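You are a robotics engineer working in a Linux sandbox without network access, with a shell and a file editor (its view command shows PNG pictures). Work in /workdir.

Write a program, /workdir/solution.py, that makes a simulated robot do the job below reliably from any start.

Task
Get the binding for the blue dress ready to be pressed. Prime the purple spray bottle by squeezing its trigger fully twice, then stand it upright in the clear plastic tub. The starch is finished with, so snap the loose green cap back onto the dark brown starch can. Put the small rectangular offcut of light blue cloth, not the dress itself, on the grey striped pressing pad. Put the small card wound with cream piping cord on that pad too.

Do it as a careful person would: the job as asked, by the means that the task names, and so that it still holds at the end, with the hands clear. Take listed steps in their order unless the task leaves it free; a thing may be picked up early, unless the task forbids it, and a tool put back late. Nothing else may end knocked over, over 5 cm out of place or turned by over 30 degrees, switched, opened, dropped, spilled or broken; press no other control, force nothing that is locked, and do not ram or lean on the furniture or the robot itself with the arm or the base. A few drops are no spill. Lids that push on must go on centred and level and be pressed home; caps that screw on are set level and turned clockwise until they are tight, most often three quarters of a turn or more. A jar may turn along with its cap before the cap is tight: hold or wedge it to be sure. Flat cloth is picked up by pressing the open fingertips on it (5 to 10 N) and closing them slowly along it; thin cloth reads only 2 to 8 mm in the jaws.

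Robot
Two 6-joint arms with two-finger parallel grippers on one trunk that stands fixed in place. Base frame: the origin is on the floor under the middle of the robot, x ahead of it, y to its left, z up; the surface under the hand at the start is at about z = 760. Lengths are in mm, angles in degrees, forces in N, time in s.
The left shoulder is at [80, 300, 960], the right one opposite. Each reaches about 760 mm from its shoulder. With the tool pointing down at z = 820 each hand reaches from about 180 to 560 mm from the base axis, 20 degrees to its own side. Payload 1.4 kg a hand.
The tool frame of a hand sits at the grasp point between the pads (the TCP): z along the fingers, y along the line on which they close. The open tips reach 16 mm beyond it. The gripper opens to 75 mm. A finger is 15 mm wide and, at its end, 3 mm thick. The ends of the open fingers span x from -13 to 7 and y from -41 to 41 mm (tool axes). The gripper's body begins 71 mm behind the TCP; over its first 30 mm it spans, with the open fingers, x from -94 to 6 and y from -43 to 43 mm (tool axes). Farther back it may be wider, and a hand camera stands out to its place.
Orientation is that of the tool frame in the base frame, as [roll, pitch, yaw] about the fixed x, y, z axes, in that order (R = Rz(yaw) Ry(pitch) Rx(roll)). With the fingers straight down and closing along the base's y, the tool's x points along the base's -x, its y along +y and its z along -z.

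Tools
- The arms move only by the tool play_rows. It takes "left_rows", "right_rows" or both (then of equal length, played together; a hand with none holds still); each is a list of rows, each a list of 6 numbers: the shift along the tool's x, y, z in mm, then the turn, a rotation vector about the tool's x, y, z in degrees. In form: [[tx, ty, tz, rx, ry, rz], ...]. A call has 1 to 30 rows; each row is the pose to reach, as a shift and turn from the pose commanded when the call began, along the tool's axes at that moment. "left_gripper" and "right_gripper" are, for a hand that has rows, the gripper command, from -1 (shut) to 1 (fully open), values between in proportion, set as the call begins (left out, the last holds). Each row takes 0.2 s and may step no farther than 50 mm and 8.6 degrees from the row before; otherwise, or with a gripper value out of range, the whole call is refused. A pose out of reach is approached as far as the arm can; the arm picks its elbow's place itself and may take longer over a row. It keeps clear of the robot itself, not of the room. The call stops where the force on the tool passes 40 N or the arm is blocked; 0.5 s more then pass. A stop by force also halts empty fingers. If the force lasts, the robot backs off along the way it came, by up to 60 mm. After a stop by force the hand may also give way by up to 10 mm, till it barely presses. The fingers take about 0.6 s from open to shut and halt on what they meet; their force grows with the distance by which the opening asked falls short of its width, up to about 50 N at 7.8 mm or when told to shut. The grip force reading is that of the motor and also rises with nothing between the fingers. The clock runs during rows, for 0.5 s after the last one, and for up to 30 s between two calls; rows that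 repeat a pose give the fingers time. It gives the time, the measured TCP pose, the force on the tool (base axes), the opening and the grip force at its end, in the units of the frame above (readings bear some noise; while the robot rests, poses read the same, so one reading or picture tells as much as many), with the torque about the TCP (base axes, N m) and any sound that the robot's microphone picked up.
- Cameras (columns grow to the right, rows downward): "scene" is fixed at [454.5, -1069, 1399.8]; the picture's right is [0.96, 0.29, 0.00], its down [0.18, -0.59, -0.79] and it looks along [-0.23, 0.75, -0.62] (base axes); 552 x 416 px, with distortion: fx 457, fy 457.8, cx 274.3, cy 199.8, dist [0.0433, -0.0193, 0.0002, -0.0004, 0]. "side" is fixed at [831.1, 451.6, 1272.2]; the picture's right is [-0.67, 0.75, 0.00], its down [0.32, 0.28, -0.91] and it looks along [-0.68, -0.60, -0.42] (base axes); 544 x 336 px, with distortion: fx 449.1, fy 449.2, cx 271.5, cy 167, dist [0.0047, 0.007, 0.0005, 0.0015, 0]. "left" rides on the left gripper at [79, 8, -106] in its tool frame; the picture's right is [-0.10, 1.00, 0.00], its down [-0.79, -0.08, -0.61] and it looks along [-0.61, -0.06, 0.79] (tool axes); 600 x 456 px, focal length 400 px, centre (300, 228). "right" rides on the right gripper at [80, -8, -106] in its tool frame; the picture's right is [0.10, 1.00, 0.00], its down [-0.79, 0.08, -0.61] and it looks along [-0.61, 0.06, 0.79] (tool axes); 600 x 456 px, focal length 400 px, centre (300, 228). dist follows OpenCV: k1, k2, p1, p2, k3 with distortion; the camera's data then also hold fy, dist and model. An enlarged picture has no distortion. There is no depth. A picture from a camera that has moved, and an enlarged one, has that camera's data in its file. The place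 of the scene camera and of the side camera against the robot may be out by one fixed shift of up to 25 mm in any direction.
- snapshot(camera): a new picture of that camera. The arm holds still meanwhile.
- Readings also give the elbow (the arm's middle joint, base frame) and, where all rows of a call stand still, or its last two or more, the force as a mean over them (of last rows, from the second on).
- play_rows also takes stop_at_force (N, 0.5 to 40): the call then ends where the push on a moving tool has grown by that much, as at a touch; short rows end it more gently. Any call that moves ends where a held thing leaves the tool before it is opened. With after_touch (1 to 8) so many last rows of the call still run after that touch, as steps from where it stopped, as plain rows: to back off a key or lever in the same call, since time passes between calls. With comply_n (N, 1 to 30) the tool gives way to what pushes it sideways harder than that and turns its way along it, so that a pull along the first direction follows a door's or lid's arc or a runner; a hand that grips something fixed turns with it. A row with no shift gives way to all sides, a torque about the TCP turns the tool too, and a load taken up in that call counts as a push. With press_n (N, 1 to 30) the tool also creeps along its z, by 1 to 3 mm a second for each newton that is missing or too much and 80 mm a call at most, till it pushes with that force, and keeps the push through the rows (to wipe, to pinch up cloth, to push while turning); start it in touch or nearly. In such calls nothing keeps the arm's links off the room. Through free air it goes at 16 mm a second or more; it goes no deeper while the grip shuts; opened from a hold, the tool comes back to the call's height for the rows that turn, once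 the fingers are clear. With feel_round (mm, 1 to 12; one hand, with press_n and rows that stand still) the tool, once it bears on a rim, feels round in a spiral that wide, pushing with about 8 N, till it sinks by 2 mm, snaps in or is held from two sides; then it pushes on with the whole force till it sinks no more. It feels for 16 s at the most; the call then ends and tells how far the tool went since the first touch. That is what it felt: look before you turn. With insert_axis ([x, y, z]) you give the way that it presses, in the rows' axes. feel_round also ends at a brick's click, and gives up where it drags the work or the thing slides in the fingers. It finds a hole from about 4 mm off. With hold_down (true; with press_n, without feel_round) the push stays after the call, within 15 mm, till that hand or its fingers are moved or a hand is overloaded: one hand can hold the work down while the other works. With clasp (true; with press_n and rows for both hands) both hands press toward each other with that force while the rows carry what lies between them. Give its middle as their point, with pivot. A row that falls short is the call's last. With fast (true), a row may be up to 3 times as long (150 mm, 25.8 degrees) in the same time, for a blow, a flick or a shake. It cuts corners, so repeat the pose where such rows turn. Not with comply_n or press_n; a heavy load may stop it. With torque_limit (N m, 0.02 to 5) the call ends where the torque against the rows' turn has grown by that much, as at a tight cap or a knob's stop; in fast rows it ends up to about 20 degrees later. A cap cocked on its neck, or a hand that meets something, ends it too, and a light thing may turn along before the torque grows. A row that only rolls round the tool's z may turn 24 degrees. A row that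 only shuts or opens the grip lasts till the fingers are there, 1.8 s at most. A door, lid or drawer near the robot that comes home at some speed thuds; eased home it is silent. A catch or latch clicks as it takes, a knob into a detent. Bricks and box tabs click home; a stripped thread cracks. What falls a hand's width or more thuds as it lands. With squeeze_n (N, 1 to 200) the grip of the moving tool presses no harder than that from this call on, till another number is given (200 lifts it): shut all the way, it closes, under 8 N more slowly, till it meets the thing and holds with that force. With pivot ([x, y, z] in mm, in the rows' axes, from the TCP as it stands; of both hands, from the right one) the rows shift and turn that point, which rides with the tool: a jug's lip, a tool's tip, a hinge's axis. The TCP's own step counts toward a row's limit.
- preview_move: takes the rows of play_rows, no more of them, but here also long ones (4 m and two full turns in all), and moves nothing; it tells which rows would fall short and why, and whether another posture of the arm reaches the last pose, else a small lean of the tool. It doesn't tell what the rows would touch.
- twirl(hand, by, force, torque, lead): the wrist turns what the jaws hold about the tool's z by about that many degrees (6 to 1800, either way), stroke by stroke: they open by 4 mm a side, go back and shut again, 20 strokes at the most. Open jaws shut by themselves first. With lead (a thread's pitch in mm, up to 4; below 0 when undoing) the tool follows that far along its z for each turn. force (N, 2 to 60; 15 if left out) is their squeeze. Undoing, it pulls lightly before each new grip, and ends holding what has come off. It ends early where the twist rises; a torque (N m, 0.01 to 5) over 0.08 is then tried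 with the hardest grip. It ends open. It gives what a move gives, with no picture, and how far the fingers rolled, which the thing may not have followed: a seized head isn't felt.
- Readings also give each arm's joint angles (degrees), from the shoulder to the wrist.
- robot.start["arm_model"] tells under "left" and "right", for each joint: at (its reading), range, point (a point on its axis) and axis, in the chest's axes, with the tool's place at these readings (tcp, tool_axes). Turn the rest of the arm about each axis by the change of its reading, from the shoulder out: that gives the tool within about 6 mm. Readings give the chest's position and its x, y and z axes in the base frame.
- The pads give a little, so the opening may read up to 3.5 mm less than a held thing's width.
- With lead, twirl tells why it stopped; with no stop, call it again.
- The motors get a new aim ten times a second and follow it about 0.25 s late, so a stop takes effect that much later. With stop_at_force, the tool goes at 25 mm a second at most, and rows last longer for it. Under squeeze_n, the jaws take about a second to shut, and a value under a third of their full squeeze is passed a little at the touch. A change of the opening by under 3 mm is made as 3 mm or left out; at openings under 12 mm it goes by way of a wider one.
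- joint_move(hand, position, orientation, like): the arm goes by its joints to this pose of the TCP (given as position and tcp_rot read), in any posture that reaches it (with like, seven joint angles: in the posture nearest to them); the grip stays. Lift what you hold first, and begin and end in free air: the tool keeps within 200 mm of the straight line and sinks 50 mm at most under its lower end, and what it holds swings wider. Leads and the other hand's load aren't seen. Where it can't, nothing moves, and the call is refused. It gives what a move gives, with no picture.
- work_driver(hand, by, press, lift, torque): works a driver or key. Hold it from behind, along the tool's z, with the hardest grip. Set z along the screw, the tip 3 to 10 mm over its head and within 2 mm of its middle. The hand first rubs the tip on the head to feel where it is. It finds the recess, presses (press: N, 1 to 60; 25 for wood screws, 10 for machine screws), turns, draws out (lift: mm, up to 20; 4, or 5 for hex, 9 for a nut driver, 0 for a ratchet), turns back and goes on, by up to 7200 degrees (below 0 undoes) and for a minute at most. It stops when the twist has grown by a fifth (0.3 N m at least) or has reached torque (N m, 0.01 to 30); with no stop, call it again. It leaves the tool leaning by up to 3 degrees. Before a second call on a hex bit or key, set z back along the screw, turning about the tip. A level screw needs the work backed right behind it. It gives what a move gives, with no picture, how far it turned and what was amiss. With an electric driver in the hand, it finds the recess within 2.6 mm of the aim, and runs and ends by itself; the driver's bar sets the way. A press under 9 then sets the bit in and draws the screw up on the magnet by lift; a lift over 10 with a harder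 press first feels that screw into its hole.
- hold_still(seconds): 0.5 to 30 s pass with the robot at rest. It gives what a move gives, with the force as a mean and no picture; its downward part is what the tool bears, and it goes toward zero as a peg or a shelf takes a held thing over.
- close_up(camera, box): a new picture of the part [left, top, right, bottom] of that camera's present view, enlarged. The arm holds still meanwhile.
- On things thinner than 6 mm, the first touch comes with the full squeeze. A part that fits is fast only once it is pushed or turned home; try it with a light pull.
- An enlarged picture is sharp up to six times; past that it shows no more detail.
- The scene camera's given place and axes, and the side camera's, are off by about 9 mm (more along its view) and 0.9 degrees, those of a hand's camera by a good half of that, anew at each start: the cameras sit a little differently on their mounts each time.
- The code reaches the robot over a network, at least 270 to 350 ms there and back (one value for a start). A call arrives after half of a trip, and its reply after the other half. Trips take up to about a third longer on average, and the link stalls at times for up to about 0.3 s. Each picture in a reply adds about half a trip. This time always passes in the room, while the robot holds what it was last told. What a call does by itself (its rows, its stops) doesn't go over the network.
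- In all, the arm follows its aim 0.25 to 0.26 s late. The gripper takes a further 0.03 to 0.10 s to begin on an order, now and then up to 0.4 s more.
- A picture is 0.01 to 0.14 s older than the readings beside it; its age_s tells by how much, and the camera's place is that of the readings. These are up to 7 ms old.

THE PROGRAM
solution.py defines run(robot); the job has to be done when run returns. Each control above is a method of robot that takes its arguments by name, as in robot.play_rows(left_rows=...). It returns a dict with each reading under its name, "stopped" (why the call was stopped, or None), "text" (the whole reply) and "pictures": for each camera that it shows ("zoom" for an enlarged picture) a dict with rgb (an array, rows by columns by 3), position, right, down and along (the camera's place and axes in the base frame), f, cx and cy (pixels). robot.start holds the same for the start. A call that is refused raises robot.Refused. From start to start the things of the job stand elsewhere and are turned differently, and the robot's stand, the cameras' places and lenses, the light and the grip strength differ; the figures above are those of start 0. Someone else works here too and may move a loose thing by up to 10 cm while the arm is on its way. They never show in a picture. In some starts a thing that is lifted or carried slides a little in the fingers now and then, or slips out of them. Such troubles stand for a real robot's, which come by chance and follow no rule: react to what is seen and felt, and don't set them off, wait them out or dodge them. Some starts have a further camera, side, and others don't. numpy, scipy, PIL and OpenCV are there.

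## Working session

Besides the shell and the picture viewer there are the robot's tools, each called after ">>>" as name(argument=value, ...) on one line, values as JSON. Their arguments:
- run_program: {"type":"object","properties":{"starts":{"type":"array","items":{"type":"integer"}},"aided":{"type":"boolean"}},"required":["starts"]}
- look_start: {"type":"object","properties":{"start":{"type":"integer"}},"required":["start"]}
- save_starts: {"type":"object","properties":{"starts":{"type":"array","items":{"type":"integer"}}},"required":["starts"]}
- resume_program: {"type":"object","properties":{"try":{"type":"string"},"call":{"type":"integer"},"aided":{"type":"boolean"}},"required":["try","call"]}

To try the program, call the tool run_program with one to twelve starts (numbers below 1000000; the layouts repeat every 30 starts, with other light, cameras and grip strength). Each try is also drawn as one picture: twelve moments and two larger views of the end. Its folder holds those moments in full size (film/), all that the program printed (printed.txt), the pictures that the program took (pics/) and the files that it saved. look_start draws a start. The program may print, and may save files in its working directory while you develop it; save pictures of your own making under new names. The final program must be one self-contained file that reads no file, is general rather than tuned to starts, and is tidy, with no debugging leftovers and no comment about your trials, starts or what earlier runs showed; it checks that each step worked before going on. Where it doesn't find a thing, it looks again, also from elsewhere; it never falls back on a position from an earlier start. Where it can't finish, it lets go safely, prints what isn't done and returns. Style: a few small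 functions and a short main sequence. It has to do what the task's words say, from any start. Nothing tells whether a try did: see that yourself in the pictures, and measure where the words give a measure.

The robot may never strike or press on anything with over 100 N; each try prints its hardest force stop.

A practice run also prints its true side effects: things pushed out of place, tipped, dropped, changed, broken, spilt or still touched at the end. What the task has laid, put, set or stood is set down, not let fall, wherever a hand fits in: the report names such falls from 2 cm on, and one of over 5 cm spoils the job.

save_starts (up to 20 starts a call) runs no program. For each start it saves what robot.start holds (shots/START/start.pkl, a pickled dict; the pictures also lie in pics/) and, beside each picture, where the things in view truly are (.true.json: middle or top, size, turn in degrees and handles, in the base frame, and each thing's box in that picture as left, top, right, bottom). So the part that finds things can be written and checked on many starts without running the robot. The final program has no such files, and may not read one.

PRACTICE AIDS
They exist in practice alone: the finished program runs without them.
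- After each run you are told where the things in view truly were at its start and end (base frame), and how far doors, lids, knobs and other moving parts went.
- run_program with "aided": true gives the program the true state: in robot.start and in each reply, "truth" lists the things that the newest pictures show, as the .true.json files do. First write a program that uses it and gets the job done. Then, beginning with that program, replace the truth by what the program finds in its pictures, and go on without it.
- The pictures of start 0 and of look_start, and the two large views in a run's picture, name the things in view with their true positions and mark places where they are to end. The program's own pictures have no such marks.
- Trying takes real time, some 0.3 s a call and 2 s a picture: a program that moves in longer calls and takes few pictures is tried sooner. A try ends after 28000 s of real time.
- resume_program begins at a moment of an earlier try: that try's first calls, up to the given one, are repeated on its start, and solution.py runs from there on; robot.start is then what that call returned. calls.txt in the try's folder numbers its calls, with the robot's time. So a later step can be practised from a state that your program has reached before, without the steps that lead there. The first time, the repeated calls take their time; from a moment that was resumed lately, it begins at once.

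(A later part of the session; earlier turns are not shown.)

>>> run_program(starts=[186,187,188,189,190,191,192,193,194,195,196,197])

```text
start 186: the program ran to its end; ended at 441 s after 201 calls; force stops 0; side effects: none; picture: runs/028_start186/film.png
truly, at the start (base frame, mm): small spray bottle middle [509.0, -27.0, 861.0], turned 178.0 degrees; small spray bottle trigger middle [539.0, -28.0, 918.0], turned to -0.0 degrees (shut 0.0, open 20.0); notions tub top [460.0, 180.0, 764.0], turned -4.0 degrees; starch can middle [365.0, -46.0, 823.0], turned -129.0 degrees; blue offcut middle [655.0, -154.0, 761.0], its own corners [[568.0, -214.0, 761.0], [735.0, -209.0, 767.0], [741.0, -104.0, 760.0], [574.0, -107.0, 760.0]], 100% lying open; pressing pad top [533.0, -360.0, 781.0], turned 0.0 degrees; card of piping cord middle [494.0, -134.0, 775.0], turned 104.0 degrees; spray button middle [365.0, -46.0, 891.0], slid to -0.0 (shut 0.0, open 2.0); starch can cap middle [390.0, 40.0, 777.0], turned -90.0 degrees; notions tub middle [460.0, 180.0, 785.0], turned 0.0 degrees; pressing pad middle [533.0, -360.0, 772.0], turned 0.0 degrees
truly, at the end (base frame, mm): small spray bottle middle [464.0, 188.0, 865.0], turned -136.0 degrees; small spray bottle trigger middle [485.0, 209.0, 921.0], turned to -0.0 degrees (shut 0.0, open 20.0); notions tub top [460.0, 180.0, 763.0], turned -4.0 degrees; starch can middle [365.0, -46.0, 823.0], turned -129.0 degrees; blue offcut middle [574.0, -350.0, 786.0], its own corners [[513.0, -347.0, 781.0], [628.0, -381.0, 782.0], [663.0, -319.0, 781.0], [529.0, -338.0, 784.0]], 77% lying open; pressing pad top [533.0, -360.0, 781.0], turned 0.0 degrees; card of piping cord middle [461.0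, -284.0, 794.0], turned 104.0 degrees; spray button middle [365.0, -46.0, 891.0], slid to -0.0 (shut 0.0, open 2.0); starch can cap middle [365.0, -46.0, 884.0], turned -120.0 degrees; notions tub middle [460.0, 180.0, 785.0], turned 0.0 degrees; marker pen middle [400.0, 500.0, 769.0], turned -90.0 degrees; pressing pad middle [533.0, -360.0, 772.0], turned 0.0 degrees
truly, parts that move: small spray bottle trigger turns from 0 (shut) to 20 (open) degrees: -0 at the start, -0 to 20 on the way, -0 at the end; spray button slides from 0 (shut) to 2 (open) mm: -0 at the start, -0 to -0 on the way, -0 at the end; bobbin cover slides from 0 (shut) to 38 (open) mm: 0 at the start, 0 to 0 on the way, 0 at the end; middle desk pedestal drawer slides from 0 (shut) to 455 (open) mm: 0 at the start, 0 to 0 on the way, 0 at the end; reverse lever slides from 0 (shut) to 12 (open) mm: -0 at the start, -0 to -0 on the way, -0 at the end; stitch pattern dial turns from 0 (shut) to 90 (open) degrees: 0 at the start, 0 to 0 on the way, 0 at the end; stitch length dial turns from 0 (shut) to 180 (open) degrees: 0 at the start, 0 to 0 on the way, 0 at the end; presser foot lever turns from 0 (shut) to 20 (open) degrees: 14 at the start, 14 to 14 on the way, 14 at the end
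All done.

start 187: the program ran to its end; ended at 424 s after 189 calls; force stops 0; side effects: none; picture: runs/028_start187/film.png
truly, at the start (base frame, mm): small spray bottle middle [459.0, 131.0, 861.0], turned -170.0 degrees; small spray bottle trigger middle [489.0, 136.0, 918.0], turned to -0.0 degrees (shut 0.0, open 20.0); notions tub top [410.0, 230.0, 764.0], turned -4.0 degrees; starch can middle [379.0, 8.0, 823.0], turned 128.0 degrees; blue offcut middle [605.0, -104.0, 761.0], its own corners [[518.0, -164.0, 761.0], [685.0, -159.0, 767.0], [691.0, -54.0, 760.0], [524.0, -57.0, 760.0]], 100% lying open; pressing pad top [483.0, -310.0, 781.0], turned 0.0 degrees; card of piping cord middle [423.0, -109.0, 775.0], turned -6.0 degrees; spray button middle [379.0, 8.0, 891.0], slid to -0.0 (shut 0.0, open 2.0); marker pen middle [350.0, 550.0, 769.0], turned -90.0 degrees; starch can cap middle [340.0, 90.0, 777.0], turned -90.0 degrees; notions tub middle [410.0, 230.0, 785.0], turned 0.0 degrees; purple clip jaw middle [350.0, 748.0, 772.0], turned to -0.0 degrees (shut 0.0, open 32.0); fabric clip middle [350.0, 747.0, 764.0], turned -90.0 degrees; pressing pad middle [483.0, -310.0, 772.0], turned 0.0 degrees
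truly, at the end (base frame, mm): small spray bottle middle [415.0, 229.0, 865.0], turned 180.0 degrees; small spray bottle trigger middle [445.0, 228.0, 921.0], turned to -0.0 degrees (shut 0.0, open 20.0); notions tub top [410.0, 230.0, 763.0], turned -4.0 degrees; starch can middle [379.0, 8.0, 823.0], turned 128.0 degrees; blue offcut middle [513.0, -297.0, 789.0], its own corners [[424.0, -344.0, 783.0], [569.0, -336.0, 782.0], [595.0, -266.0, 788.0], [471.0, -293.0, 781.0]], 70% lying open; pressing pad top [483.0, -310.0, 781.0], turned 0.0 degrees; card of piping cord middle [410.0, -232.0, 794.0], turned -5.0 degrees; notions tub middle [410.0, 230.0, 785.0], turned 0.0 degrees; spray button middle [379.0, 8.0, 891.0], slid to -0.0 (shut 0.0, open 2.0); starch can cap middle [379.0, 8.0, 884.0], turned -76.0 degrees; marker pen middle [350.0, 550.0, 769.0], turned -90.0 degrees; pressing pad middle [483.0, -310.0, 772.0], turned 0.0 degrees
truly, parts that move: small spray bottle trigger turns from 0 (shut) to 20 (open) degrees: -0 at the start, -0 to 20 on the way, -0 at the end; spray button slides from 0 (shut) to 2 (open) mm: -0 at the start, -0 to -0 on the way, -0 at the end; purple clip jaw turns from 0 (shut) to 32 (open) degrees: -0 at the start, -0 to -0 on the way, -0 at the end; bobbin cover slides from 0 (shut) to 38 (open) mm: 0 at the start, 0 to 0 on the way, 0 at the end; start button slides from 0 (shut) to 2 (open) mm: -0 at the start, -0 to -0 on the way, -0 at the end; stitch pattern dial turns from 0 (shut) to 90 (open) degrees: 0 at the start, 0 to 0 on the way, 0 at the end; stitch length dial turns from 0 (shut) to 180 (open) degrees: 0 at the start, 0 to 0 on the way, 0 at the end; reverse lever slides from 0 (shut) to 12 (open) mm: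 -0 at the start, -0 to -0 on the way, -0 at the end
All done.

start 188: the program ran to its end; ended at 462 s after 195 calls; force stops 0; side effects: none; picture: runs/028_start188/film.png
truly, at the start (base frame, mm): small spray bottle middle [394.0, 113.0, 861.0], turned -168.0 degrees; small spray bottle trigger middle [423.0, 119.0, 918.0], turned to -0.0 degrees (shut 0.0, open 20.0); notions tub top [360.0, 230.0, 764.0], turned -4.0 degrees; starch can middle [444.0, 18.0, 823.0], turned -41.0 degrees; blue offcut middle [555.0, -104.0, 761.0], its own corners [[468.0, -163.0, 761.0], [635.0, -159.0, 767.0], [641.0, -54.0, 760.0], [474.0, -57.0, 760.0]], 100% lying open; pressing pad top [433.0, -310.0, 781.0], turned 0.0 degrees; card of piping cord middle [364.0, -102.0, 775.0], turned -161.0 degrees; spray button middle [444.0, 18.0, 891.0], slid to -0.0 (shut 0.0, open 2.0); marker pen middle [300.0, 550.0, 769.0], turned -90.0 degrees; starch can cap middle [290.0, 90.0, 777.0], turned -90.0 degrees; notions tub middle [360.0, 230.0, 785.0], turned 0.0 degrees; pressing pad middle [433.0, -310.0, 772.0], turned 0.0 degrees; purple clip jaw middle [300.0, 748.0, 772.0], turned to -0.0 degrees (shut 0.0, open 32.0); fabric clip middle [300.0, 748.0, 764.0], turned -90.0 degrees; sewing pin middle [510.0, 715.0, 761.0], turned 78.0 degrees
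truly, at the end (base frame, mm): small spray bottle middle [374.0, 227.0, 865.0], turned 180.0 degrees; small spray bottle trigger middle [404.0, 227.0, 921.0], turned to -0.0 degrees (shut 0.0, open 20.0); notions tub top [360.0, 230.0, 763.0], turned -4.0 degrees; starch can middle [444.0, 18.0, 823.0], turned -41.0 degrees; blue offcut middle [470.0, -293.0, 787.0], its own corners [[388.0, -321.0, 782.0], [546.0, -326.0, 788.0], [544.0, -236.0, 780.0], [423.0, -284.0, 781.0]], 78% lying open; pressing pad top [433.0, -310.0, 781.0], turned 0.0 degrees; card of piping cord middle [359.0, -235.0, 794.0], turned -160.0 degrees; notions tub middle [360.0, 230.0, 785.0], turned 0.0 degrees; pressing pad middle [433.0, -310.0, 772.0], turned 0.0 degrees; marker pen middle [300.0, 550.0, 769.0], turned -90.0 degrees; spray button middle [444.0, 18.0, 891.0], slid to -0.0 (shut 0.0, open 2.0); starch can cap middle [444.0, 18.0, 884.0], turned -120.0 degrees
truly, parts that move: small spray bottle trigger turns from 0 (shut) to 20 (open) degrees: -0 at the start, -0 to 20 on the way, -0 at the end; spray button slides from 0 (shut) to 2 (open) mm: -0 at the start, -0 to -0 on the way, -0 at the end; purple clip jaw turns from 0 (shut) to 32 (open) degrees: -0 at the start, -0 to -0 on the way, -0 at the end; bobbin cover slides from 0 (shut) to 38 (open) mm: 0 at the start, 0 to 0 on the way, 0 at the end; start button slides from 0 (shut) to 2 (open) mm: -0 at the start, -0 to -0 on the way, -0 at the end; stitch pattern dial turns from 0 (shut) to 90 (open) degrees: 0 at the start, 0 to 0 on the way, 0 at the end; stitch length dial turns from 0 (shut) to 180 (open) degrees: 0 at the start, 0 to 0 on the way, 0 at the end; reverse lever slides from 0 (shut) to 12 (open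) mm: -0 at the start, -0 to -0 on the way, -0 at the end
All done.

start 189: the program ran to its end; ended at 458 s after 203 calls; force stops 0; side effects: none; picture: runs/028_start189/film.png
truly, at the start (base frame, mm): small spray bottle middle [512.0, 62.0, 861.0], turned 142.0 degrees; small spray bottle trigger middle [536.0, 44.0, 918.0], turned to -0.0 degrees (shut 0.0, open 20.0); notions tub top [460.0, 280.0, 764.0], turned -4.0 degrees; starch can middle [383.0, 58.0, 823.0], turned -88.0 degrees; blue offcut middle [655.0, -54.0, 761.0], its own corners [[568.0, -114.0, 761.0], [735.0, -109.0, 767.0], [741.0, -4.0, 760.0], [574.0, -7.0, 760.0]], 100% lying open; pressing pad top [533.0, -260.0, 781.0], turned 0.0 degrees; card of piping cord middle [450.0, -50.0, 775.0], turned 11.0 degrees; spray button middle [383.0, 58.0, 891.0], slid to -0.0 (shut 0.0, open 2.0); starch can cap middle [390.0, 140.0, 777.0], turned -90.0 degrees; notions tub middle [460.0, 280.0, 785.0], turned 0.0 degrees; pressing pad middle [533.0, -260.0, 772.0], turned 0.0 degrees
truly, at the end (base frame, mm): small spray bottle middle [472.0, 278.0, 865.0], turned 180.0 degrees; small spray bottle trigger middle [501.0, 278.0, 921.0], turned to -0.0 degrees (shut 0.0, open 20.0); notions tub top [460.0, 280.0, 763.0], turned -4.0 degrees; starch can middle [383.0, 58.0, 823.0], turned -88.0 degrees; blue offcut middle [578.0, -251.0, 789.0], its own corners [[507.0, -244.0, 781.0], [646.0, -283.0, 788.0], [658.0, -214.0, 781.0], [517.0, -229.0, 781.0]], 67% lying open; pressing pad top [533.0, -260.0, 781.0], turned 0.0 degrees; card of piping cord middle [456.0, -298.0, 797.0], turned 11.0 degrees; spray button middle [383.0, 58.0, 891.0], slid to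 -0.0 (shut 0.0, open 2.0); starch can cap middle [383.0, 58.0, 884.0], turned -89.0 degrees; notions tub middle [460.0, 280.0, 785.0], turned 0.0 degrees; pressing pad middle [533.0, -260.0, 772.0], turned 0.0 degrees
truly, parts that move: small spray bottle trigger turns from 0 (shut) to 20 (open) degrees: -0 at the start, -0 to 20 on the way, -0 at the end; spray button slides from 0 (shut) to 2 (open) mm: -0 at the start, -0 to -0 on the way, -0 at the end; bobbin cover slides from 0 (shut) to 38 (open) mm: 0 at the start, 0 to 0 on the way, 0 at the end; start button slides from 0 (shut) to 2 (open) mm: -0 at the start, -0 to -0 on the way, -0 at the end; reverse lever slides from 0 (shut) to 12 (open) mm: -0 at the start, -0 to -0 on the way, -0 at the end; stitch pattern dial turns from 0 (shut) to 90 (open) degrees: 0 at the start, 0 to 0 on the way, 0 at the end; stitch length dial turns from 0 (shut) to 180 (open) degrees: 0 at the start, 0 to 0 on the way, 0 at the end; presser foot lever turns from 0 (shut) to 20 (open) degrees: 14 at the start, 14 to 14 on the way, 14 at the end
All done.

start 190: the program ran to its end; ended at 444 s after 199 calls; force stops 0; side effects: none; picture: runs/028_start190/film.png
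truly, at the start (base frame, mm): small spray bottle middle [439.0, 103.0, 861.0], turned 163.0 degrees; small spray bottle trigger middle [468.0, 95.0, 918.0], turned to -0.0 degrees (shut 0.0, open 20.0); notions tub top [410.0, 230.0, 764.0], turned -4.0 degrees; starch can middle [409.0, 16.0, 823.0], turned -53.0 degrees; blue offcut middle [605.0, -104.0, 761.0], its own corners [[518.0, -164.0, 761.0], [685.0, -159.0, 767.0], [691.0, -54.0, 760.0], [524.0, -57.0, 760.0]], 100% lying open; pressing pad top [483.0, -310.0, 781.0], turned 0.0 degrees; card of piping cord middle [495.0, -19.0, 775.0], turned 102.0 degrees; spray button middle [409.0, 16.0, 891.0], slid to -0.0 (shut 0.0, open 2.0); starch can cap middle [340.0, 90.0, 777.0], turned -90.0 degrees; notions tub middle [410.0, 230.0, 785.0], turned 0.0 degrees; pressing pad middle [483.0, -310.0, 772.0], turned 0.0 degrees; marker pen middle [350.0, 550.0, 769.0], turned -90.0 degrees
truly, at the end (base frame, mm): small spray bottle middle [417.0, 228.0, 865.0], turned -180.0 degrees; small spray bottle trigger middle [447.0, 228.0, 921.0], turned to -0.0 degrees (shut 0.0, open 20.0); notions tub top [410.0, 230.0, 763.0], turned -4.0 degrees; starch can middle [409.0, 16.0, 823.0], turned -53.0 degrees; blue offcut middle [517.0, -316.0, 787.0], its own corners [[428.0, -342.0, 786.0], [583.0, -328.0, 789.0], [597.0, -291.0, 793.0], [468.0, -265.0, 781.0]], 66% lying open; pressing pad top [483.0, -310.0, 781.0], turned 0.0 degrees; card of piping cord middle [373.0, -240.0, 794.0], turned 100.0 degrees; notions tub middle [410.0, 230.0, 785.0], turned 0.0 degrees; spray button middle [409.0, 16.0, 891.0], slid to -0.0 (shut 0.0, open 2.0); starch can cap middle [409.0, 16.0, 884.0], turned -74.0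 degrees; pressing pad middle [483.0, -310.0, 772.0], turned 0.0 degrees; marker pen middle [350.0, 550.0, 769.0], turned -90.0 degrees
truly, parts that move: small spray bottle trigger turns from 0 (shut) to 20 (open) degrees: -0 at the start, -0 to 20 on the way, -0 at the end; spray button slides from 0 (shut) to 2 (open) mm: -0 at the start, -0 to -0 on the way, -0 at the end; bobbin cover slides from 0 (shut) to 38 (open) mm: 0 at the start, 0 to 0 on the way, 0 at the end; start button slides from 0 (shut) to 2 (open) mm: -0 at the start, -0 to -0 on the way, -0 at the end; reverse lever slides from 0 (shut) to 12 (open) mm: -0 at the start, -0 to -0 on the way, -0 at the end; stitch pattern dial turns from 0 (shut) to 90 (open) degrees: 0 at the start, 0 to 0 on the way, 0 at the end; stitch length dial turns from 0 (shut) to 180 (open) degrees: 0 at the start, 0 to 0 on the way, 0 at the end
All done.

start 191: the program ran to its end; ended at 532 s after 238 calls; force stops 0; side effects: none; picture: runs/028_start191/film.png
truly, at the start (base frame, mm): small spray bottle middle [530.0, 55.0, 861.0], turned 86.0 degrees; small spray bottle trigger middle [528.0, 25.0, 918.0], turned to -0.0 degrees (shut 0.0, open 20.0); notions tub top [460.0, 280.0, 764.0], turned -4.0 degrees; starch can middle [357.0, -1.0, 823.0], turned 131.0 degrees; blue offcut middle [655.0, -54.0, 761.0], its own corners [[568.0, -113.0, 761.0], [735.0, -108.0, 767.0], [741.0, -4.0, 760.0], [574.0, -7.0, 760.0]], 100% lying open; pressing pad top [533.0, -260.0, 781.0], turned 0.0 degrees; card of piping cord middle [524.0, -58.0, 775.0], turned -86.0 degrees; spray button middle [357.0, -1.0, 891.0], slid to -0.0 (shut 0.0, open 2.0); starch can cap middle [390.0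, 140.0, 777.0], turned -90.0 degrees; notions tub middle [460.0, 280.0, 785.0], turned 0.0 degrees; pressing pad middle [533.0, -260.0, 772.0], turned 0.0 degrees
truly, at the end (base frame, mm): small spray bottle middle [452.0, 277.0, 865.0], turned -1.0 degrees; small spray bottle trigger middle [422.0, 277.0, 921.0], turned to -0.0 degrees (shut 0.0, open 20.0); notions tub top [460.0, 280.0, 763.0], turned -4.0 degrees; starch can middle [357.0, -1.0, 823.0], turned 131.0 degrees; blue offcut middle [560.0, -259.0, 786.0], its own corners [[469.0, -304.0, 783.0], [630.0, -308.0, 787.0], [635.0, -204.0, 780.0], [524.0, -221.0, 781.0]], 83% lying open; pressing pad top [532.0, -263.0, 781.0], turned 2.0 degrees; card of piping cord middle [463.0, -190.0, 794.0], turned -130.0 degrees; spray button middle [357.0, -1.0, 891.0], slid to -0.0 (shut 0.0, open 2.0); starch can cap middle [357.0, -1.0, 884.0], turned -134.0 degrees; notions tub middle [460.0, 280.0, 785.0], turned 0.0 degrees; pressing pad middle [532.0, -263.0, 772.0], turned 2.0 degrees
truly, parts that move: small spray bottle trigger turns from 0 (shut) to 20 (open) degrees: -0 at the start, -0 to 20 on the way, -0 at the end; spray button slides from 0 (shut) to 2 (open) mm: -0 at the start, -0 to -0 on the way, -0 at the end; top desk pedestal drawer slides from 0 (shut) to 455 (open) mm: 0 at the start, 0 to 0 on the way, 0 at the end; bobbin cover slides from 0 (shut) to 38 (open) mm: 0 at the start, 0 to 0 on the way, 0 at the end; stitch length dial turns from 0 (shut) to 180 (open) degrees: 0 at the start, 0 to 0 on the way, 0 at the end
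Trouble: the card slipped out of the fingers.
All done.

start 192: the program ran to its end; ended at 483 s after 215 calls; force stops 0; side effects: none; picture: runs/028_start192/film.png
truly, at the start (base frame, mm): small spray bottle middle [468.0, 119.0, 861.0], turned -22.0 degrees; small spray bottle trigger middle [441.0, 130.0, 918.0], turned to -0.0 degrees (shut 0.0, open 20.0); notions tub top [410.0, 230.0, 764.0], turned -4.0 degrees; starch can middle [367.0, -119.0, 823.0], turned 11.0 degrees; blue offcut middle [605.0, -104.0, 761.0], its own corners [[518.0, -164.0, 761.0], [685.0, -159.0, 767.0], [691.0, -54.0, 760.0], [524.0, -57.0, 760.0]], 100% lying open; pressing pad top [483.0, -310.0, 781.0], turned 0.0 degrees; card of piping cord middle [473.0, -36.0, 775.0], turned 14.0 degrees; spray button middle [367.0, -119.0, 891.0], slid to -0.0 (shut 0.0, open 2.0); marker pen middle [350.0, 550.0, 769.0], turned -90.0 degrees; starch can cap middle [340.0, 90.0, 777.0], turned -90.0 degrees; pressing pad middle [483.0, -310.0, 772.0], turned 0.0 degrees; notions tub middle [410.0, 230.0, 785.0], turned 0.0 degrees; purple clip jaw middle [350.0, 748.0, 772.0], turned to -0.0 degrees (shut 0.0, open 32.0); fabric clip middle [350.0, 747.0, 764.0], turned -90.0 degrees
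truly, at the end (base frame, mm): small spray bottle middle [402.0, 227.0, 865.0], turned -1.0 degrees; small spray bottle trigger middle [372.0, 227.0, 921.0], turned to -0.0 degrees (shut 0.0, open 20.0); notions tub top [410.0, 230.0, 763.0], turned -4.0 degrees; starch can middle [368.0, -120.0, 823.0], turned 11.0 degrees; blue offcut middle [513.0, -300.0, 790.0], its own corners [[449.0, -349.0, 790.0], [576.0, -280.0, 781.0], [601.0, -315.0, 792.0], [458.0, -269.0, 781.0]], 57% lying open; pressing pad top [483.0, -309.0, 781.0], turned 0.0 degrees; card of piping cord middle [377.0, -272.0, 795.0], turned -11.0 degrees; starch can cap middle [368.0, -120.0, 884.0], turned -89.0 degrees; notions tub middle [410.0, 230.0, 785.0], turned 0.0 degrees; pressing pad middle [483.0, -310.0, 772.0], turned 0.0 degrees; marker pen middle [350.0, 550.0, 769.0], turned -90.0 degrees
truly, parts that move: small spray bottle trigger turns from 0 (shut) to 20 (open) degrees: -0 at the start, -0 to 20 on the way, -0 at the end; spray button slides from 0 (shut) to 2 (open) mm: -0 at the start, -0 to -0 on the way, -0 at the end; purple clip jaw turns from 0 (shut) to 32 (open) degrees: -0 at the start, -0 to -0 on the way, -0 at the end; bobbin cover slides from 0 (shut) to 38 (open) mm: 0 at the start, 0 to 0 on the way, 0 at the end; stitch pattern dial turns from 0 (shut) to 90 (open) degrees: 0 at the start, 0 to 0 on the way, 0 at the end; stitch length dial turns from 0 (shut) to 180 (open) degrees: 0 at the start, 0 to 0 on the way, 0 at the end
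Trouble: the card slipped out of the fingers.
All done.

start 193: the program ran to its end; ended at 475 s after 208 calls; force stops 0; side effects: none; picture: runs/028_start193/film.png
truly, at the start (base frame, mm): small spray bottle middle [477.0, -59.0, 861.0], turned 91.0 degrees; small spray bottle trigger middle [478.0, -89.0, 918.0], turned to -0.0 degrees (shut 0.0, open 20.0); notions tub top [460.0, 180.0, 764.0], turned -4.0 degrees; starch can middle [391.0, -41.0, 823.0], turned 152.0 degrees; blue offcut middle [655.0, -154.0, 761.0], its own corners [[568.0, -214.0, 761.0], [735.0, -209.0, 767.0], [741.0, -104.0, 760.0], [574.0, -107.0, 760.0]], 100% lying open; pressing pad top [533.0, -360.0, 781.0], turned 0.0 degrees; card of piping cord middle [389.0, -147.0, 775.0], turned -72.0 degrees; spray button middle [391.0, -41.0, 891.0], slid to -0.0 (shut 0.0, open 2.0); starch can cap middle [390.0, 40.0, 777.0], turned -90.0 degrees; notions tub middle [460.0, 180.0, 785.0], turned 0.0 degrees; pressing pad middle [533.0, -360.0, 772.0], turned 0.0 degrees
truly, at the end (base frame, mm): small spray bottle middle [447.0, 178.0, 865.0], turned -1.0 degrees; small spray bottle trigger middle [417.0, 178.0, 921.0], turned to -0.0 degrees (shut 0.0, open 20.0); notions tub top [460.0, 180.0, 763.0], turned -4.0 degrees; starch can middle [392.0, -41.0, 823.0], turned 152.0 degrees; blue offcut middle [571.0, -345.0, 787.0], its own corners [[483.0, -395.0, 791.0], [638.0, -388.0, 783.0], [647.0, -290.0, 798.0], [527.0, -310.0, 780.0]], 74% lying open; pressing pad top [533.0, -360.0, 781.0], turned 0.0 degrees; card of piping cord middle [423.0, -284.0, 794.0], turned -103.0 degrees; spray button middle [392.0, -41.0, 891.0], slid to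 -0.0 (shut 0.0, open 2.0); starch can cap middle [392.0, -41.0, 884.0], turned -84.0 degrees; notions tub middle [460.0, 180.0, 785.0], turned 0.0 degrees; marker pen middle [400.0, 500.0, 769.0], turned -90.0 degrees; pressing pad middle [533.0, -360.0, 772.0], turned 0.0 degrees
truly, parts that move: small spray bottle trigger turns from 0 (shut) to 20 (open) degrees: -0 at the start, -0 to 20 on the way, -0 at the end; spray button slides from 0 (shut) to 2 (open) mm: -0 at the start, -0 to -0 on the way, -0 at the end; stitch length dial turns from 0 (shut) to 180 (open) degrees: 0 at the start, 0 to 0 on the way, 0 at the end
All done.

start 194: the program ran to its end; ended at 466 s after 200 calls; force stops 0; side effects: none; picture: runs/028_start194/film.png
truly, at the start (base frame, mm): small spray bottle middle [489.0, 164.0, 861.0], turned 8.0 degrees; small spray bottle trigger middle [459.0, 160.0, 918.0], turned to -0.0 degrees (shut 0.0, open 20.0); notions tub top [460.0, 280.0, 764.0], turned -4.0 degrees; starch can middle [379.0, 53.0, 823.0], turned 131.0 degrees; blue offcut middle [655.0, -54.0, 761.0], its own corners [[568.0, -114.0, 761.0], [735.0, -109.0, 767.0], [741.0, -4.0, 760.0], [574.0, -7.0, 760.0]], 100% lying open; pressing pad top [533.0, -260.0, 781.0], turned 0.0 degrees; card of piping cord middle [476.0, 55.0, 775.0], turned -148.0 degrees; spray button middle [379.0, 53.0, 891.0], slid to -0.0 (shut 0.0, open 2.0); starch can cap middle [390.0, 140.0, 777.0], turned -90.0 degrees; notions tub middle [460.0, 280.0, 785.0], turned 0.0 degrees; pressing pad middle [533.0, -260.0, 772.0], turned 0.0 degrees; marker pen middle [400.0, 600.0, 769.0], turned -90.0 degrees
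truly, at the end (base frame, mm): small spray bottle middle [454.0, 278.0, 865.0], turned 0.0 degrees; small spray bottle trigger middle [424.0, 278.0, 921.0], turned to -0.0 degrees (shut 0.0, open 20.0); notions tub top [460.0, 280.0, 763.0], turned -4.0 degrees; starch can middle [379.0, 53.0, 823.0], turned 131.0 degrees; blue offcut middle [573.0, -249.0, 787.0], its own corners [[507.0, -266.0, 782.0], [649.0, -294.0, 785.0], [645.0, -191.0, 780.0], [524.0, -270.0, 787.0]], 74% lying open; pressing pad top [533.0, -260.0, 781.0], turned 0.0 degrees; card of piping cord middle [491.0, -186.0, 794.0], turned 179.0 degrees; starch can cap middle [379.0, 53.0, 884.0], turned -134.0 degrees; notions tub middle [460.0, 280.0, 785.0], turned 0.0 degrees; pressing pad middle [533.0, -260.0, 772.0], turned 0.0 degrees
truly, parts that move: small spray bottle trigger turns from 0 (shut) to 20 (open) degrees: -0 at the start, -0 to 20 on the way, -0 at the end; spray button slides from 0 (shut) to 2 (open) mm: -0 at the start, -0 to -0 on the way, -0 at the end; top desk pedestal drawer slides from 0 (shut) to 455 (open) mm: 0 at the start, 0 to 0 on the way, 0 at the end; bobbin cover slides from 0 (shut) to 38 (open) mm: 0 at the start, 0 to 0 on the way, 0 at the end; middle desk pedestal drawer slides from 0 (shut) to 455 (open) mm: 0 at the start, 0 to 0 on the way, 0 at the end; start button slides from 0 (shut) to 2 (open) mm: -0 at the start, -0 to -0 on the way, -0 at the end; reverse lever slides from 0 (shut) to 12 (open) mm: -0 at the start, -0 to -0 on the way, -0 at the end; stitch pattern dial turns from 0 (shut) to 90 (open) degrees: 0 at the start, 0 to 0 on the way, 0 at the end
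All done.

start 195: the program ran to its end; ended at 396 s after 165 calls; force stops 0; side effects: none; picture: runs/028_start195/film.png
truly, at the start (base frame, mm): small spray bottle middle [441.0, 177.0, 861.0], turned -178.0 degrees; small spray bottle trigger middle [471.0, 179.0, 918.0], turned to -0.0 degrees (shut 0.0, open 20.0); notions tub top [410.0, 280.0, 764.0], turned -4.0 degrees; starch can middle [387.0, 38.0, 823.0], turned 127.0 degrees; blue offcut middle [604.0, -53.0, 762.0], its own corners [[515.0, -109.0, 761.0], [682.0, -109.0, 767.0], [690.0, -5.0, 760.0], [532.0, -8.0, 782.0]], 100% lying open; pressing pad top [483.0, -260.0, 781.0], turned 0.0 degrees; card of piping cord middle [498.0, -34.0, 775.0], turned -110.0 degrees; spray button middle [387.0, 38.0, 891.0], slid to -0.0 (shut 0.0, open 2.0); starch can cap middle [340.0, 140.0, 777.0], turned -90.0 degrees; notions tub middle [410.0, 280.0, 785.0], turned 0.0 degrees; pressing pad middle [483.0, -260.0, 772.0], turned 0.0 degrees; marker pen middle [350.0, 600.0, 769.0], turned -90.0 degrees
truly, at the end (base frame, mm): small spray bottle middle [420.0, 278.0, 865.0], turned 180.0 degrees; small spray bottle trigger middle [450.0, 278.0, 921.0], turned to -0.0 degrees (shut 0.0, open 20.0); notions tub top [410.0, 280.0, 763.0], turned -4.0 degrees; starch can middle [387.0, 38.0, 823.0], turned 128.0 degrees; blue offcut middle [511.0, -263.0, 786.0], its own corners [[416.0, -284.0, 782.0], [560.0, -302.0, 783.0], [604.0, -246.0, 781.0], [470.0, -230.0, 781.0]], 89% lying open; pressing pad top [483.0, -260.0, 781.0], turned 0.0 degrees; card of piping cord middle [373.0, -187.0, 794.0], turned -110.0 degrees; notions tub middle [410.0, 280.0, 785.0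], turned 0.0 degrees; starch can cap middle [387.0, 38.0, 884.0], turned -75.0 degrees; pressing pad middle [483.0, -260.0, 772.0], turned 0.0 degrees; marker pen middle [350.0, 600.0, 769.0], turned -90.0 degrees
truly, parts that move: small spray bottle trigger turns from 0 (shut) to 20 (open) degrees: -0 at the start, -0 to 20 on the way, -0 at the end; spray button slides from 0 (shut) to 2 (open) mm: -0 at the start, -0 to -0 on the way, -0 at the end; bobbin cover slides from 0 (shut) to 38 (open) mm: 0 at the start, 0 to 0 on the way, 0 at the end; start button slides from 0 (shut) to 2 (open) mm: -0 at the start, -0 to -0 on the way, -0 at the end; reverse lever slides from 0 (shut) to 12 (open) mm: -0 at the start, -0 to -0 on the way, -0 at the end; presser foot lever turns from 0 (shut) to 20 (open) degrees: 14.6 at the start, 14.6 to 14.6 on the way, 14.6 at the end; stitch pattern dial turns from 0 (shut) to 90 (open) degrees: 0 at the start, 0 to 0 on the way, 0 at the end; stitch length dial turns from 0 (shut) to 180 (open) degrees: 0 at the start, 0 to 0 on the way, 0 at the end
All done.

start 196: the program ran to its end; ended at 415 s after 173 calls; force stops 0; side effects: none; picture: runs/028_start196/film.png
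truly, at the start (base frame, mm): small spray bottle middle [455.0, 171.0, 861.0], turned 0.0 degrees; small spray bottle trigger middle [425.0, 171.0, 918.0], turned to -0.0 degrees (shut 0.0, open 20.0); notions tub top [410.0, 280.0, 764.0], turned -4.0 degrees; starch can middle [438.0, 59.0, 823.0], turned 177.0 degrees; blue offcut middle [605.0, -54.0, 761.0], its own corners [[518.0, -113.0, 761.0], [685.0, -109.0, 767.0], [691.0, -4.0, 760.0], [524.0, -7.0, 760.0]], 100% lying open; pressing pad top [483.0, -260.0, 781.0], turned 0.0 degrees; card of piping cord middle [339.0, -22.0, 775.0], turned 175.0 degrees; spray button middle [438.0, 59.0, 891.0], slid to -0.0 (shut 0.0, open 2.0); starch can cap middle [340.0, 140.0, 777.0], turned -90.0 degrees; notions tub middle [410.0, 280.0, 785.0], turned 0.0 degrees; pressing pad middle [483.0, -260.0, 772.0], turned 0.0 degrees
truly, at the end (base frame, mm): small spray bottle middle [402.0, 277.0, 865.0], turned -1.0 degrees; small spray bottle trigger middle [372.0, 277.0, 921.0], turned to -0.0 degrees (shut 0.0, open 20.0); notions tub top [410.0, 280.0, 763.0], turned -4.0 degrees; starch can middle [438.0, 59.0, 823.0], turned 177.0 degrees; blue offcut middle [509.0, -262.0, 790.0], its own corners [[421.0, -282.0, 784.0], [567.0, -315.0, 783.0], [586.0, -231.0, 781.0], [472.0, -205.0, 780.0]], 73% lying open; pressing pad top [483.0, -260.0, 781.0], turned 0.0 degrees; card of piping cord middle [372.0, -184.0, 794.0], turned 115.0 degrees; notions tub middle [410.0, 280.0, 785.0], turned 0.0 degrees; starch can cap middle [438.0, 59.0, 884.0], turned -149.0 degrees; pressing pad middle [483.0, -260.0, 772.0], turned 0.0 degrees; marker pen middle [350.0, 600.0, 769.0], turned -90.0 degrees
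truly, parts that move: small spray bottle trigger turns from 0 (shut) to 20 (open) degrees: -0 at the start, -0 to 20 on the way, -0 at the end; spray button slides from 0 (shut) to 2 (open) mm: -0 at the start, -0 to -0 on the way, -0 at the end; top desk pedestal drawer slides from 0 (shut) to 455 (open) mm: 0 at the start, 0 to 0 on the way, 0 at the end; bobbin cover slides from 0 (shut) to 38 (open) mm: 0 at the start, 0 to 0 on the way, 0 at the end; start button slides from 0 (shut) to 2 (open) mm: -0 at the start, -0 to -0 on the way, -0 at the end; middle desk pedestal drawer slides from 0 (shut) to 455 (open) mm: 0 at the start, 0 to 0 on the way, 0 at the end; reverse lever slides from 0 (shut) to 12 (open) mm: -0 at the start, -0 to -0 on the way, -0 at the end; stitch pattern dial turns from 0 (shut) to 90 (open) degrees: 0 at the start, 0 to 0 on the way, 0 at the end
All done.

start 197: the program ran to its end; ended at 434 s after 193 calls; force stops 0; side effects: none; picture: runs/028_start197/film.png
truly, at the start (base frame, mm): small spray bottle middle [478.0, 163.0, 861.0], turned -10.0 degrees; small spray bottle trigger middle [448.0, 169.0, 918.0], turned to -0.0 degrees (shut 0.0, open 20.0); notions tub top [460.0, 280.0, 764.0], turned -4.0 degrees; starch can middle [449.0, 59.0, 823.0], turned 50.0 degrees; blue offcut middle [655.0, -54.0, 761.0], its own corners [[568.0, -114.0, 761.0], [735.0, -109.0, 767.0], [741.0, -4.0, 760.0], [574.0, -7.0, 760.0]], 100% lying open; pressing pad top [533.0, -260.0, 781.0], turned 0.0 degrees; card of piping cord middle [527.0, -36.0, 775.0], turned -14.0 degrees; spray button middle [449.0, 59.0, 891.0], slid to -0.0 (shut 0.0, open 2.0); marker pen middle [400.0, 600.0, 769.0],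 turned -90.0 degrees; starch can cap middle [390.0, 140.0, 777.0], turned -90.0 degrees; notions tub middle [460.0, 280.0, 785.0], turned 0.0 degrees; pressing pad middle [533.0, -260.0, 772.0], turned 0.0 degrees; purple clip jaw middle [400.0, 798.0, 772.0], turned to -0.0 degrees (shut 0.0, open 32.0)
truly, at the end (base frame, mm): small spray bottle middle [455.0, 277.0, 865.0], turned 0.0 degrees; small spray bottle trigger middle [425.0, 277.0, 921.0], turned to -0.0 degrees (shut 0.0, open 20.0); notions tub top [460.0, 280.0, 763.0], turned -4.0 degrees; starch can middle [449.0, 59.0, 823.0], turned 50.0 degrees; blue offcut middle [560.0, -254.0, 786.0], its own corners [[465.0, -255.0, 784.0], [598.0, -308.0, 783.0], [649.0, -236.0, 786.0], [531.0, -198.0, 780.0]], 79% lying open; pressing pad top [533.0, -260.0, 781.0], turned 0.0 degrees; card of piping cord middle [420.0, -184.0, 794.0], turned -13.0 degrees; notions tub middle [460.0, 280.0, 785.0], turned 0.0 degrees; starch can cap middle [449.0, 59.0, 884.0], turned -72.0 degrees; pressing pad middle [533.0, -260.0, 772.0], turned 0.0 degrees
truly, parts that move: small spray bottle trigger turns from 0 (shut) to 20 (open) degrees: -0 at the start, -0 to 20 on the way, -0 at the end; spray button slides from 0 (shut) to 2 (open) mm: -0 at the start, -0 to -0 on the way, -0 at the end; purple clip jaw turns from 0 (shut) to 32 (open) degrees: -0 at the start, -0 to -0 on the way, -0 at the end; top desk pedestal drawer slides from 0 (shut) to 455 (open) mm: 0 at the start, 0 to 0 on the way, 0 at the end; bobbin cover slides from 0 (shut) to 38 (open) mm: 0 at the start, 0 to 0 on the way, 0 at the end; start button slides from 0 (shut) to 2 (open) mm: -0 at the start, -0 to -0 on the way, -0 at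 the end; presser foot lever turns from 0 (shut) to 20 (open) degrees: 15.2 at the start, 15.2 to 15.2 on the way, 15.2 at the end
All done.
```

```bash
cd /workdir/dev; cp -r src src_028; cp ../solution.py solution_028.py; ls ../runs/028_start191; ls ../runs/028_start191/pics | grep png | tail -16 | tr '\n' ' '; tail -62 ../runs/028_start191/calls.txt | cut -c1-130
```

```text
calls.txt
film
film.png
pics
printed.txt
solution.py
204_right.png 207_right.png 223_right.png 225_right.png 227_right.png 230_right.png 233_right.png 236_right.png 248_right.png 250_right.png 253_right.png 257_right.png 265_right.png 267_right.png 275_right.png 277_right.png 177 394.4 s play_rows
178 395.7 s play_rows
179 397.3 s play_rows
180 401.6 s play_rows
181 406.3 s play_rows
182 411.2 s play_rows
183 412.8 s play_rows
184 415.3 s play_rows
185 419.4 s play_rows
186 424.6 s play_rows
187 424.9 s snapshot
188 427.4 s play_rows
189 427.7 s snapshot
190 431.2 s play_rows
191 431.6 s snapshot
192 438.4 s play_rows
193 438.8 s snapshot
194 447.0 s play_rows
195 448.7 s play_rows
196 449.0 s snapshot
197 450.9 s play_rows
198 453.6 s play_rows
199 453.9 s snapshot
200 455.4 s play_rows
201 456.7 s play_rows
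202 458.0 s play_rows
203 460.3 s play_rows
204 464.2 s play_rows
205 465.9 s play_rows
206 468.4 s play_rows
207 471.7 s play_rows
208 472.8 s joint_move
209 476.1 s play_rows
210 476.4 s snapshot
211 479.2 s play_rows
212 479.6 s snapshot
213 483.8 s play_rows
214 485.5 s play_rows
215 485.8 s snapshot
216 487.9 s play_rows
217 490.7 s play_rows
218 491.0 s snapshot
219 492.5 s play_rows
220 493.8 s play_rows
221 495.1 s play_rows
222 496.4 s play_rows
223 497.7 s play_rows
224 500.0 s play_rows
225 502.9 s play_rows
226 503.2 s snapshot
227 504.9 s play_rows
228 505.2 s snapshot
229 507.3 s play_rows
230 508.8 s play_rows
231 510.2 s play_rows
232 512.7 s play_rows
233 518.6 s play_rows
234 522.6 s play_rows
235 523.0 s snapshot
236 526.2 s play_rows
237 526.6 s snapshot
238 531.6 s play_rows
```

View /workdir/runs/028_start191/film.png

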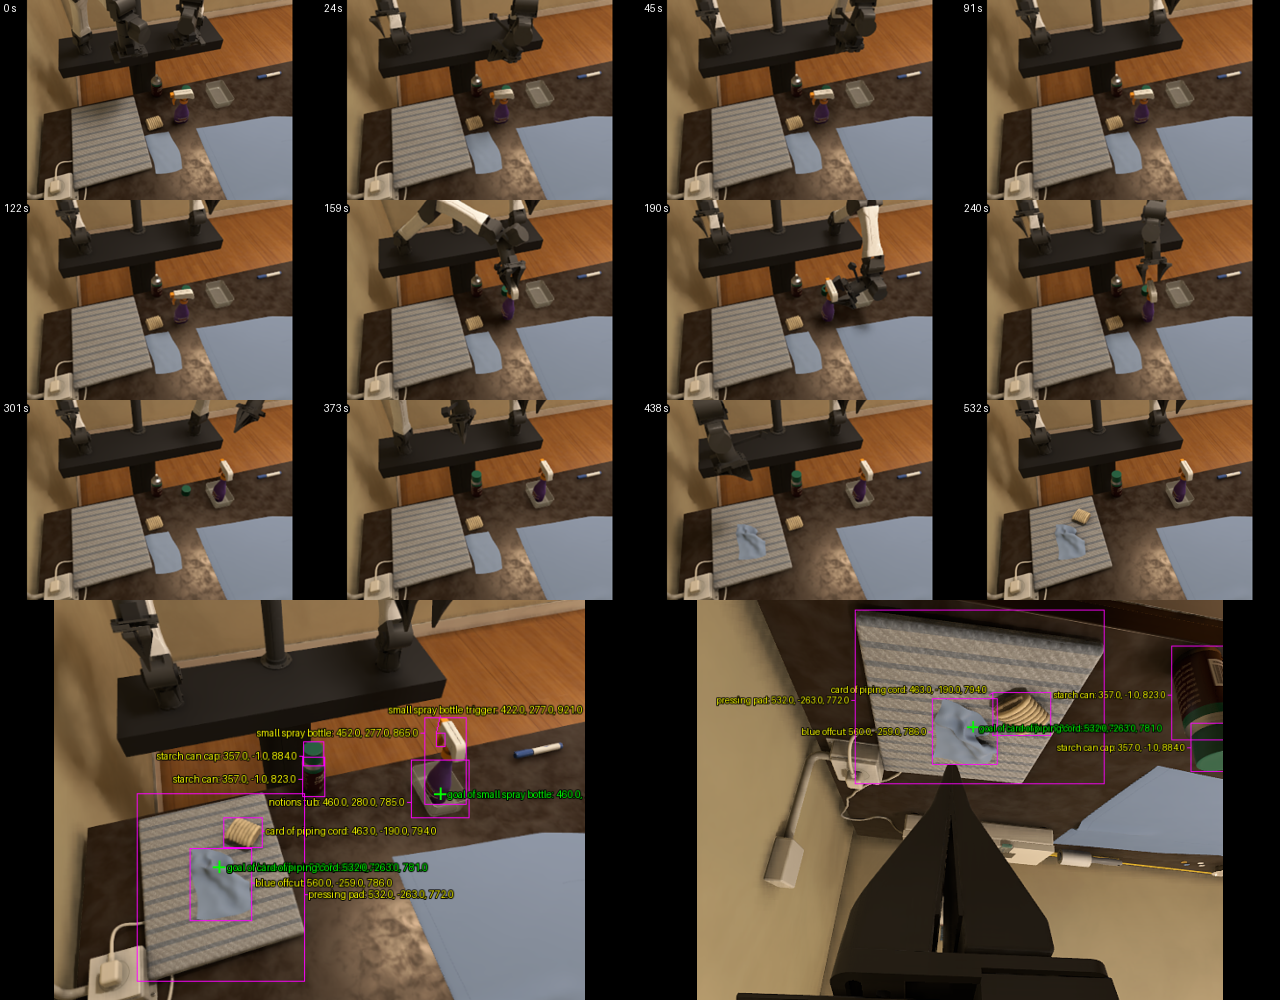

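```bash
cd /workdir/dev; cat > v7.py <<'E'
import sys,glob,cv2,numpy as np
rows=[]
for a in sys.argv[1:]:
    d,sl=a.split('@'); fs=eval('sorted(glob.glob(f"/workdir/runs/{d}/pics/*.png"))['+sl+']')
    for f in fs:
        im=cv2.resize(cv2.imread(f),(450,342)); cv2.putText(im,d[-3:]+' '+f.split('/')[-1],(4,16),0,.55,(0,255,255),2); rows.append(im)
while len(rows)%4: rows.append(0*rows[0])
cv2.imwrite('/workdir/view/s3.png',np.vstack([np.hstack(rows[i:i+4]) for i in range(0,len(rows),4)]))
E
python v7.py 028_start191@-10:-2 028_start192@-10:-2
```

```text
(no output)
```

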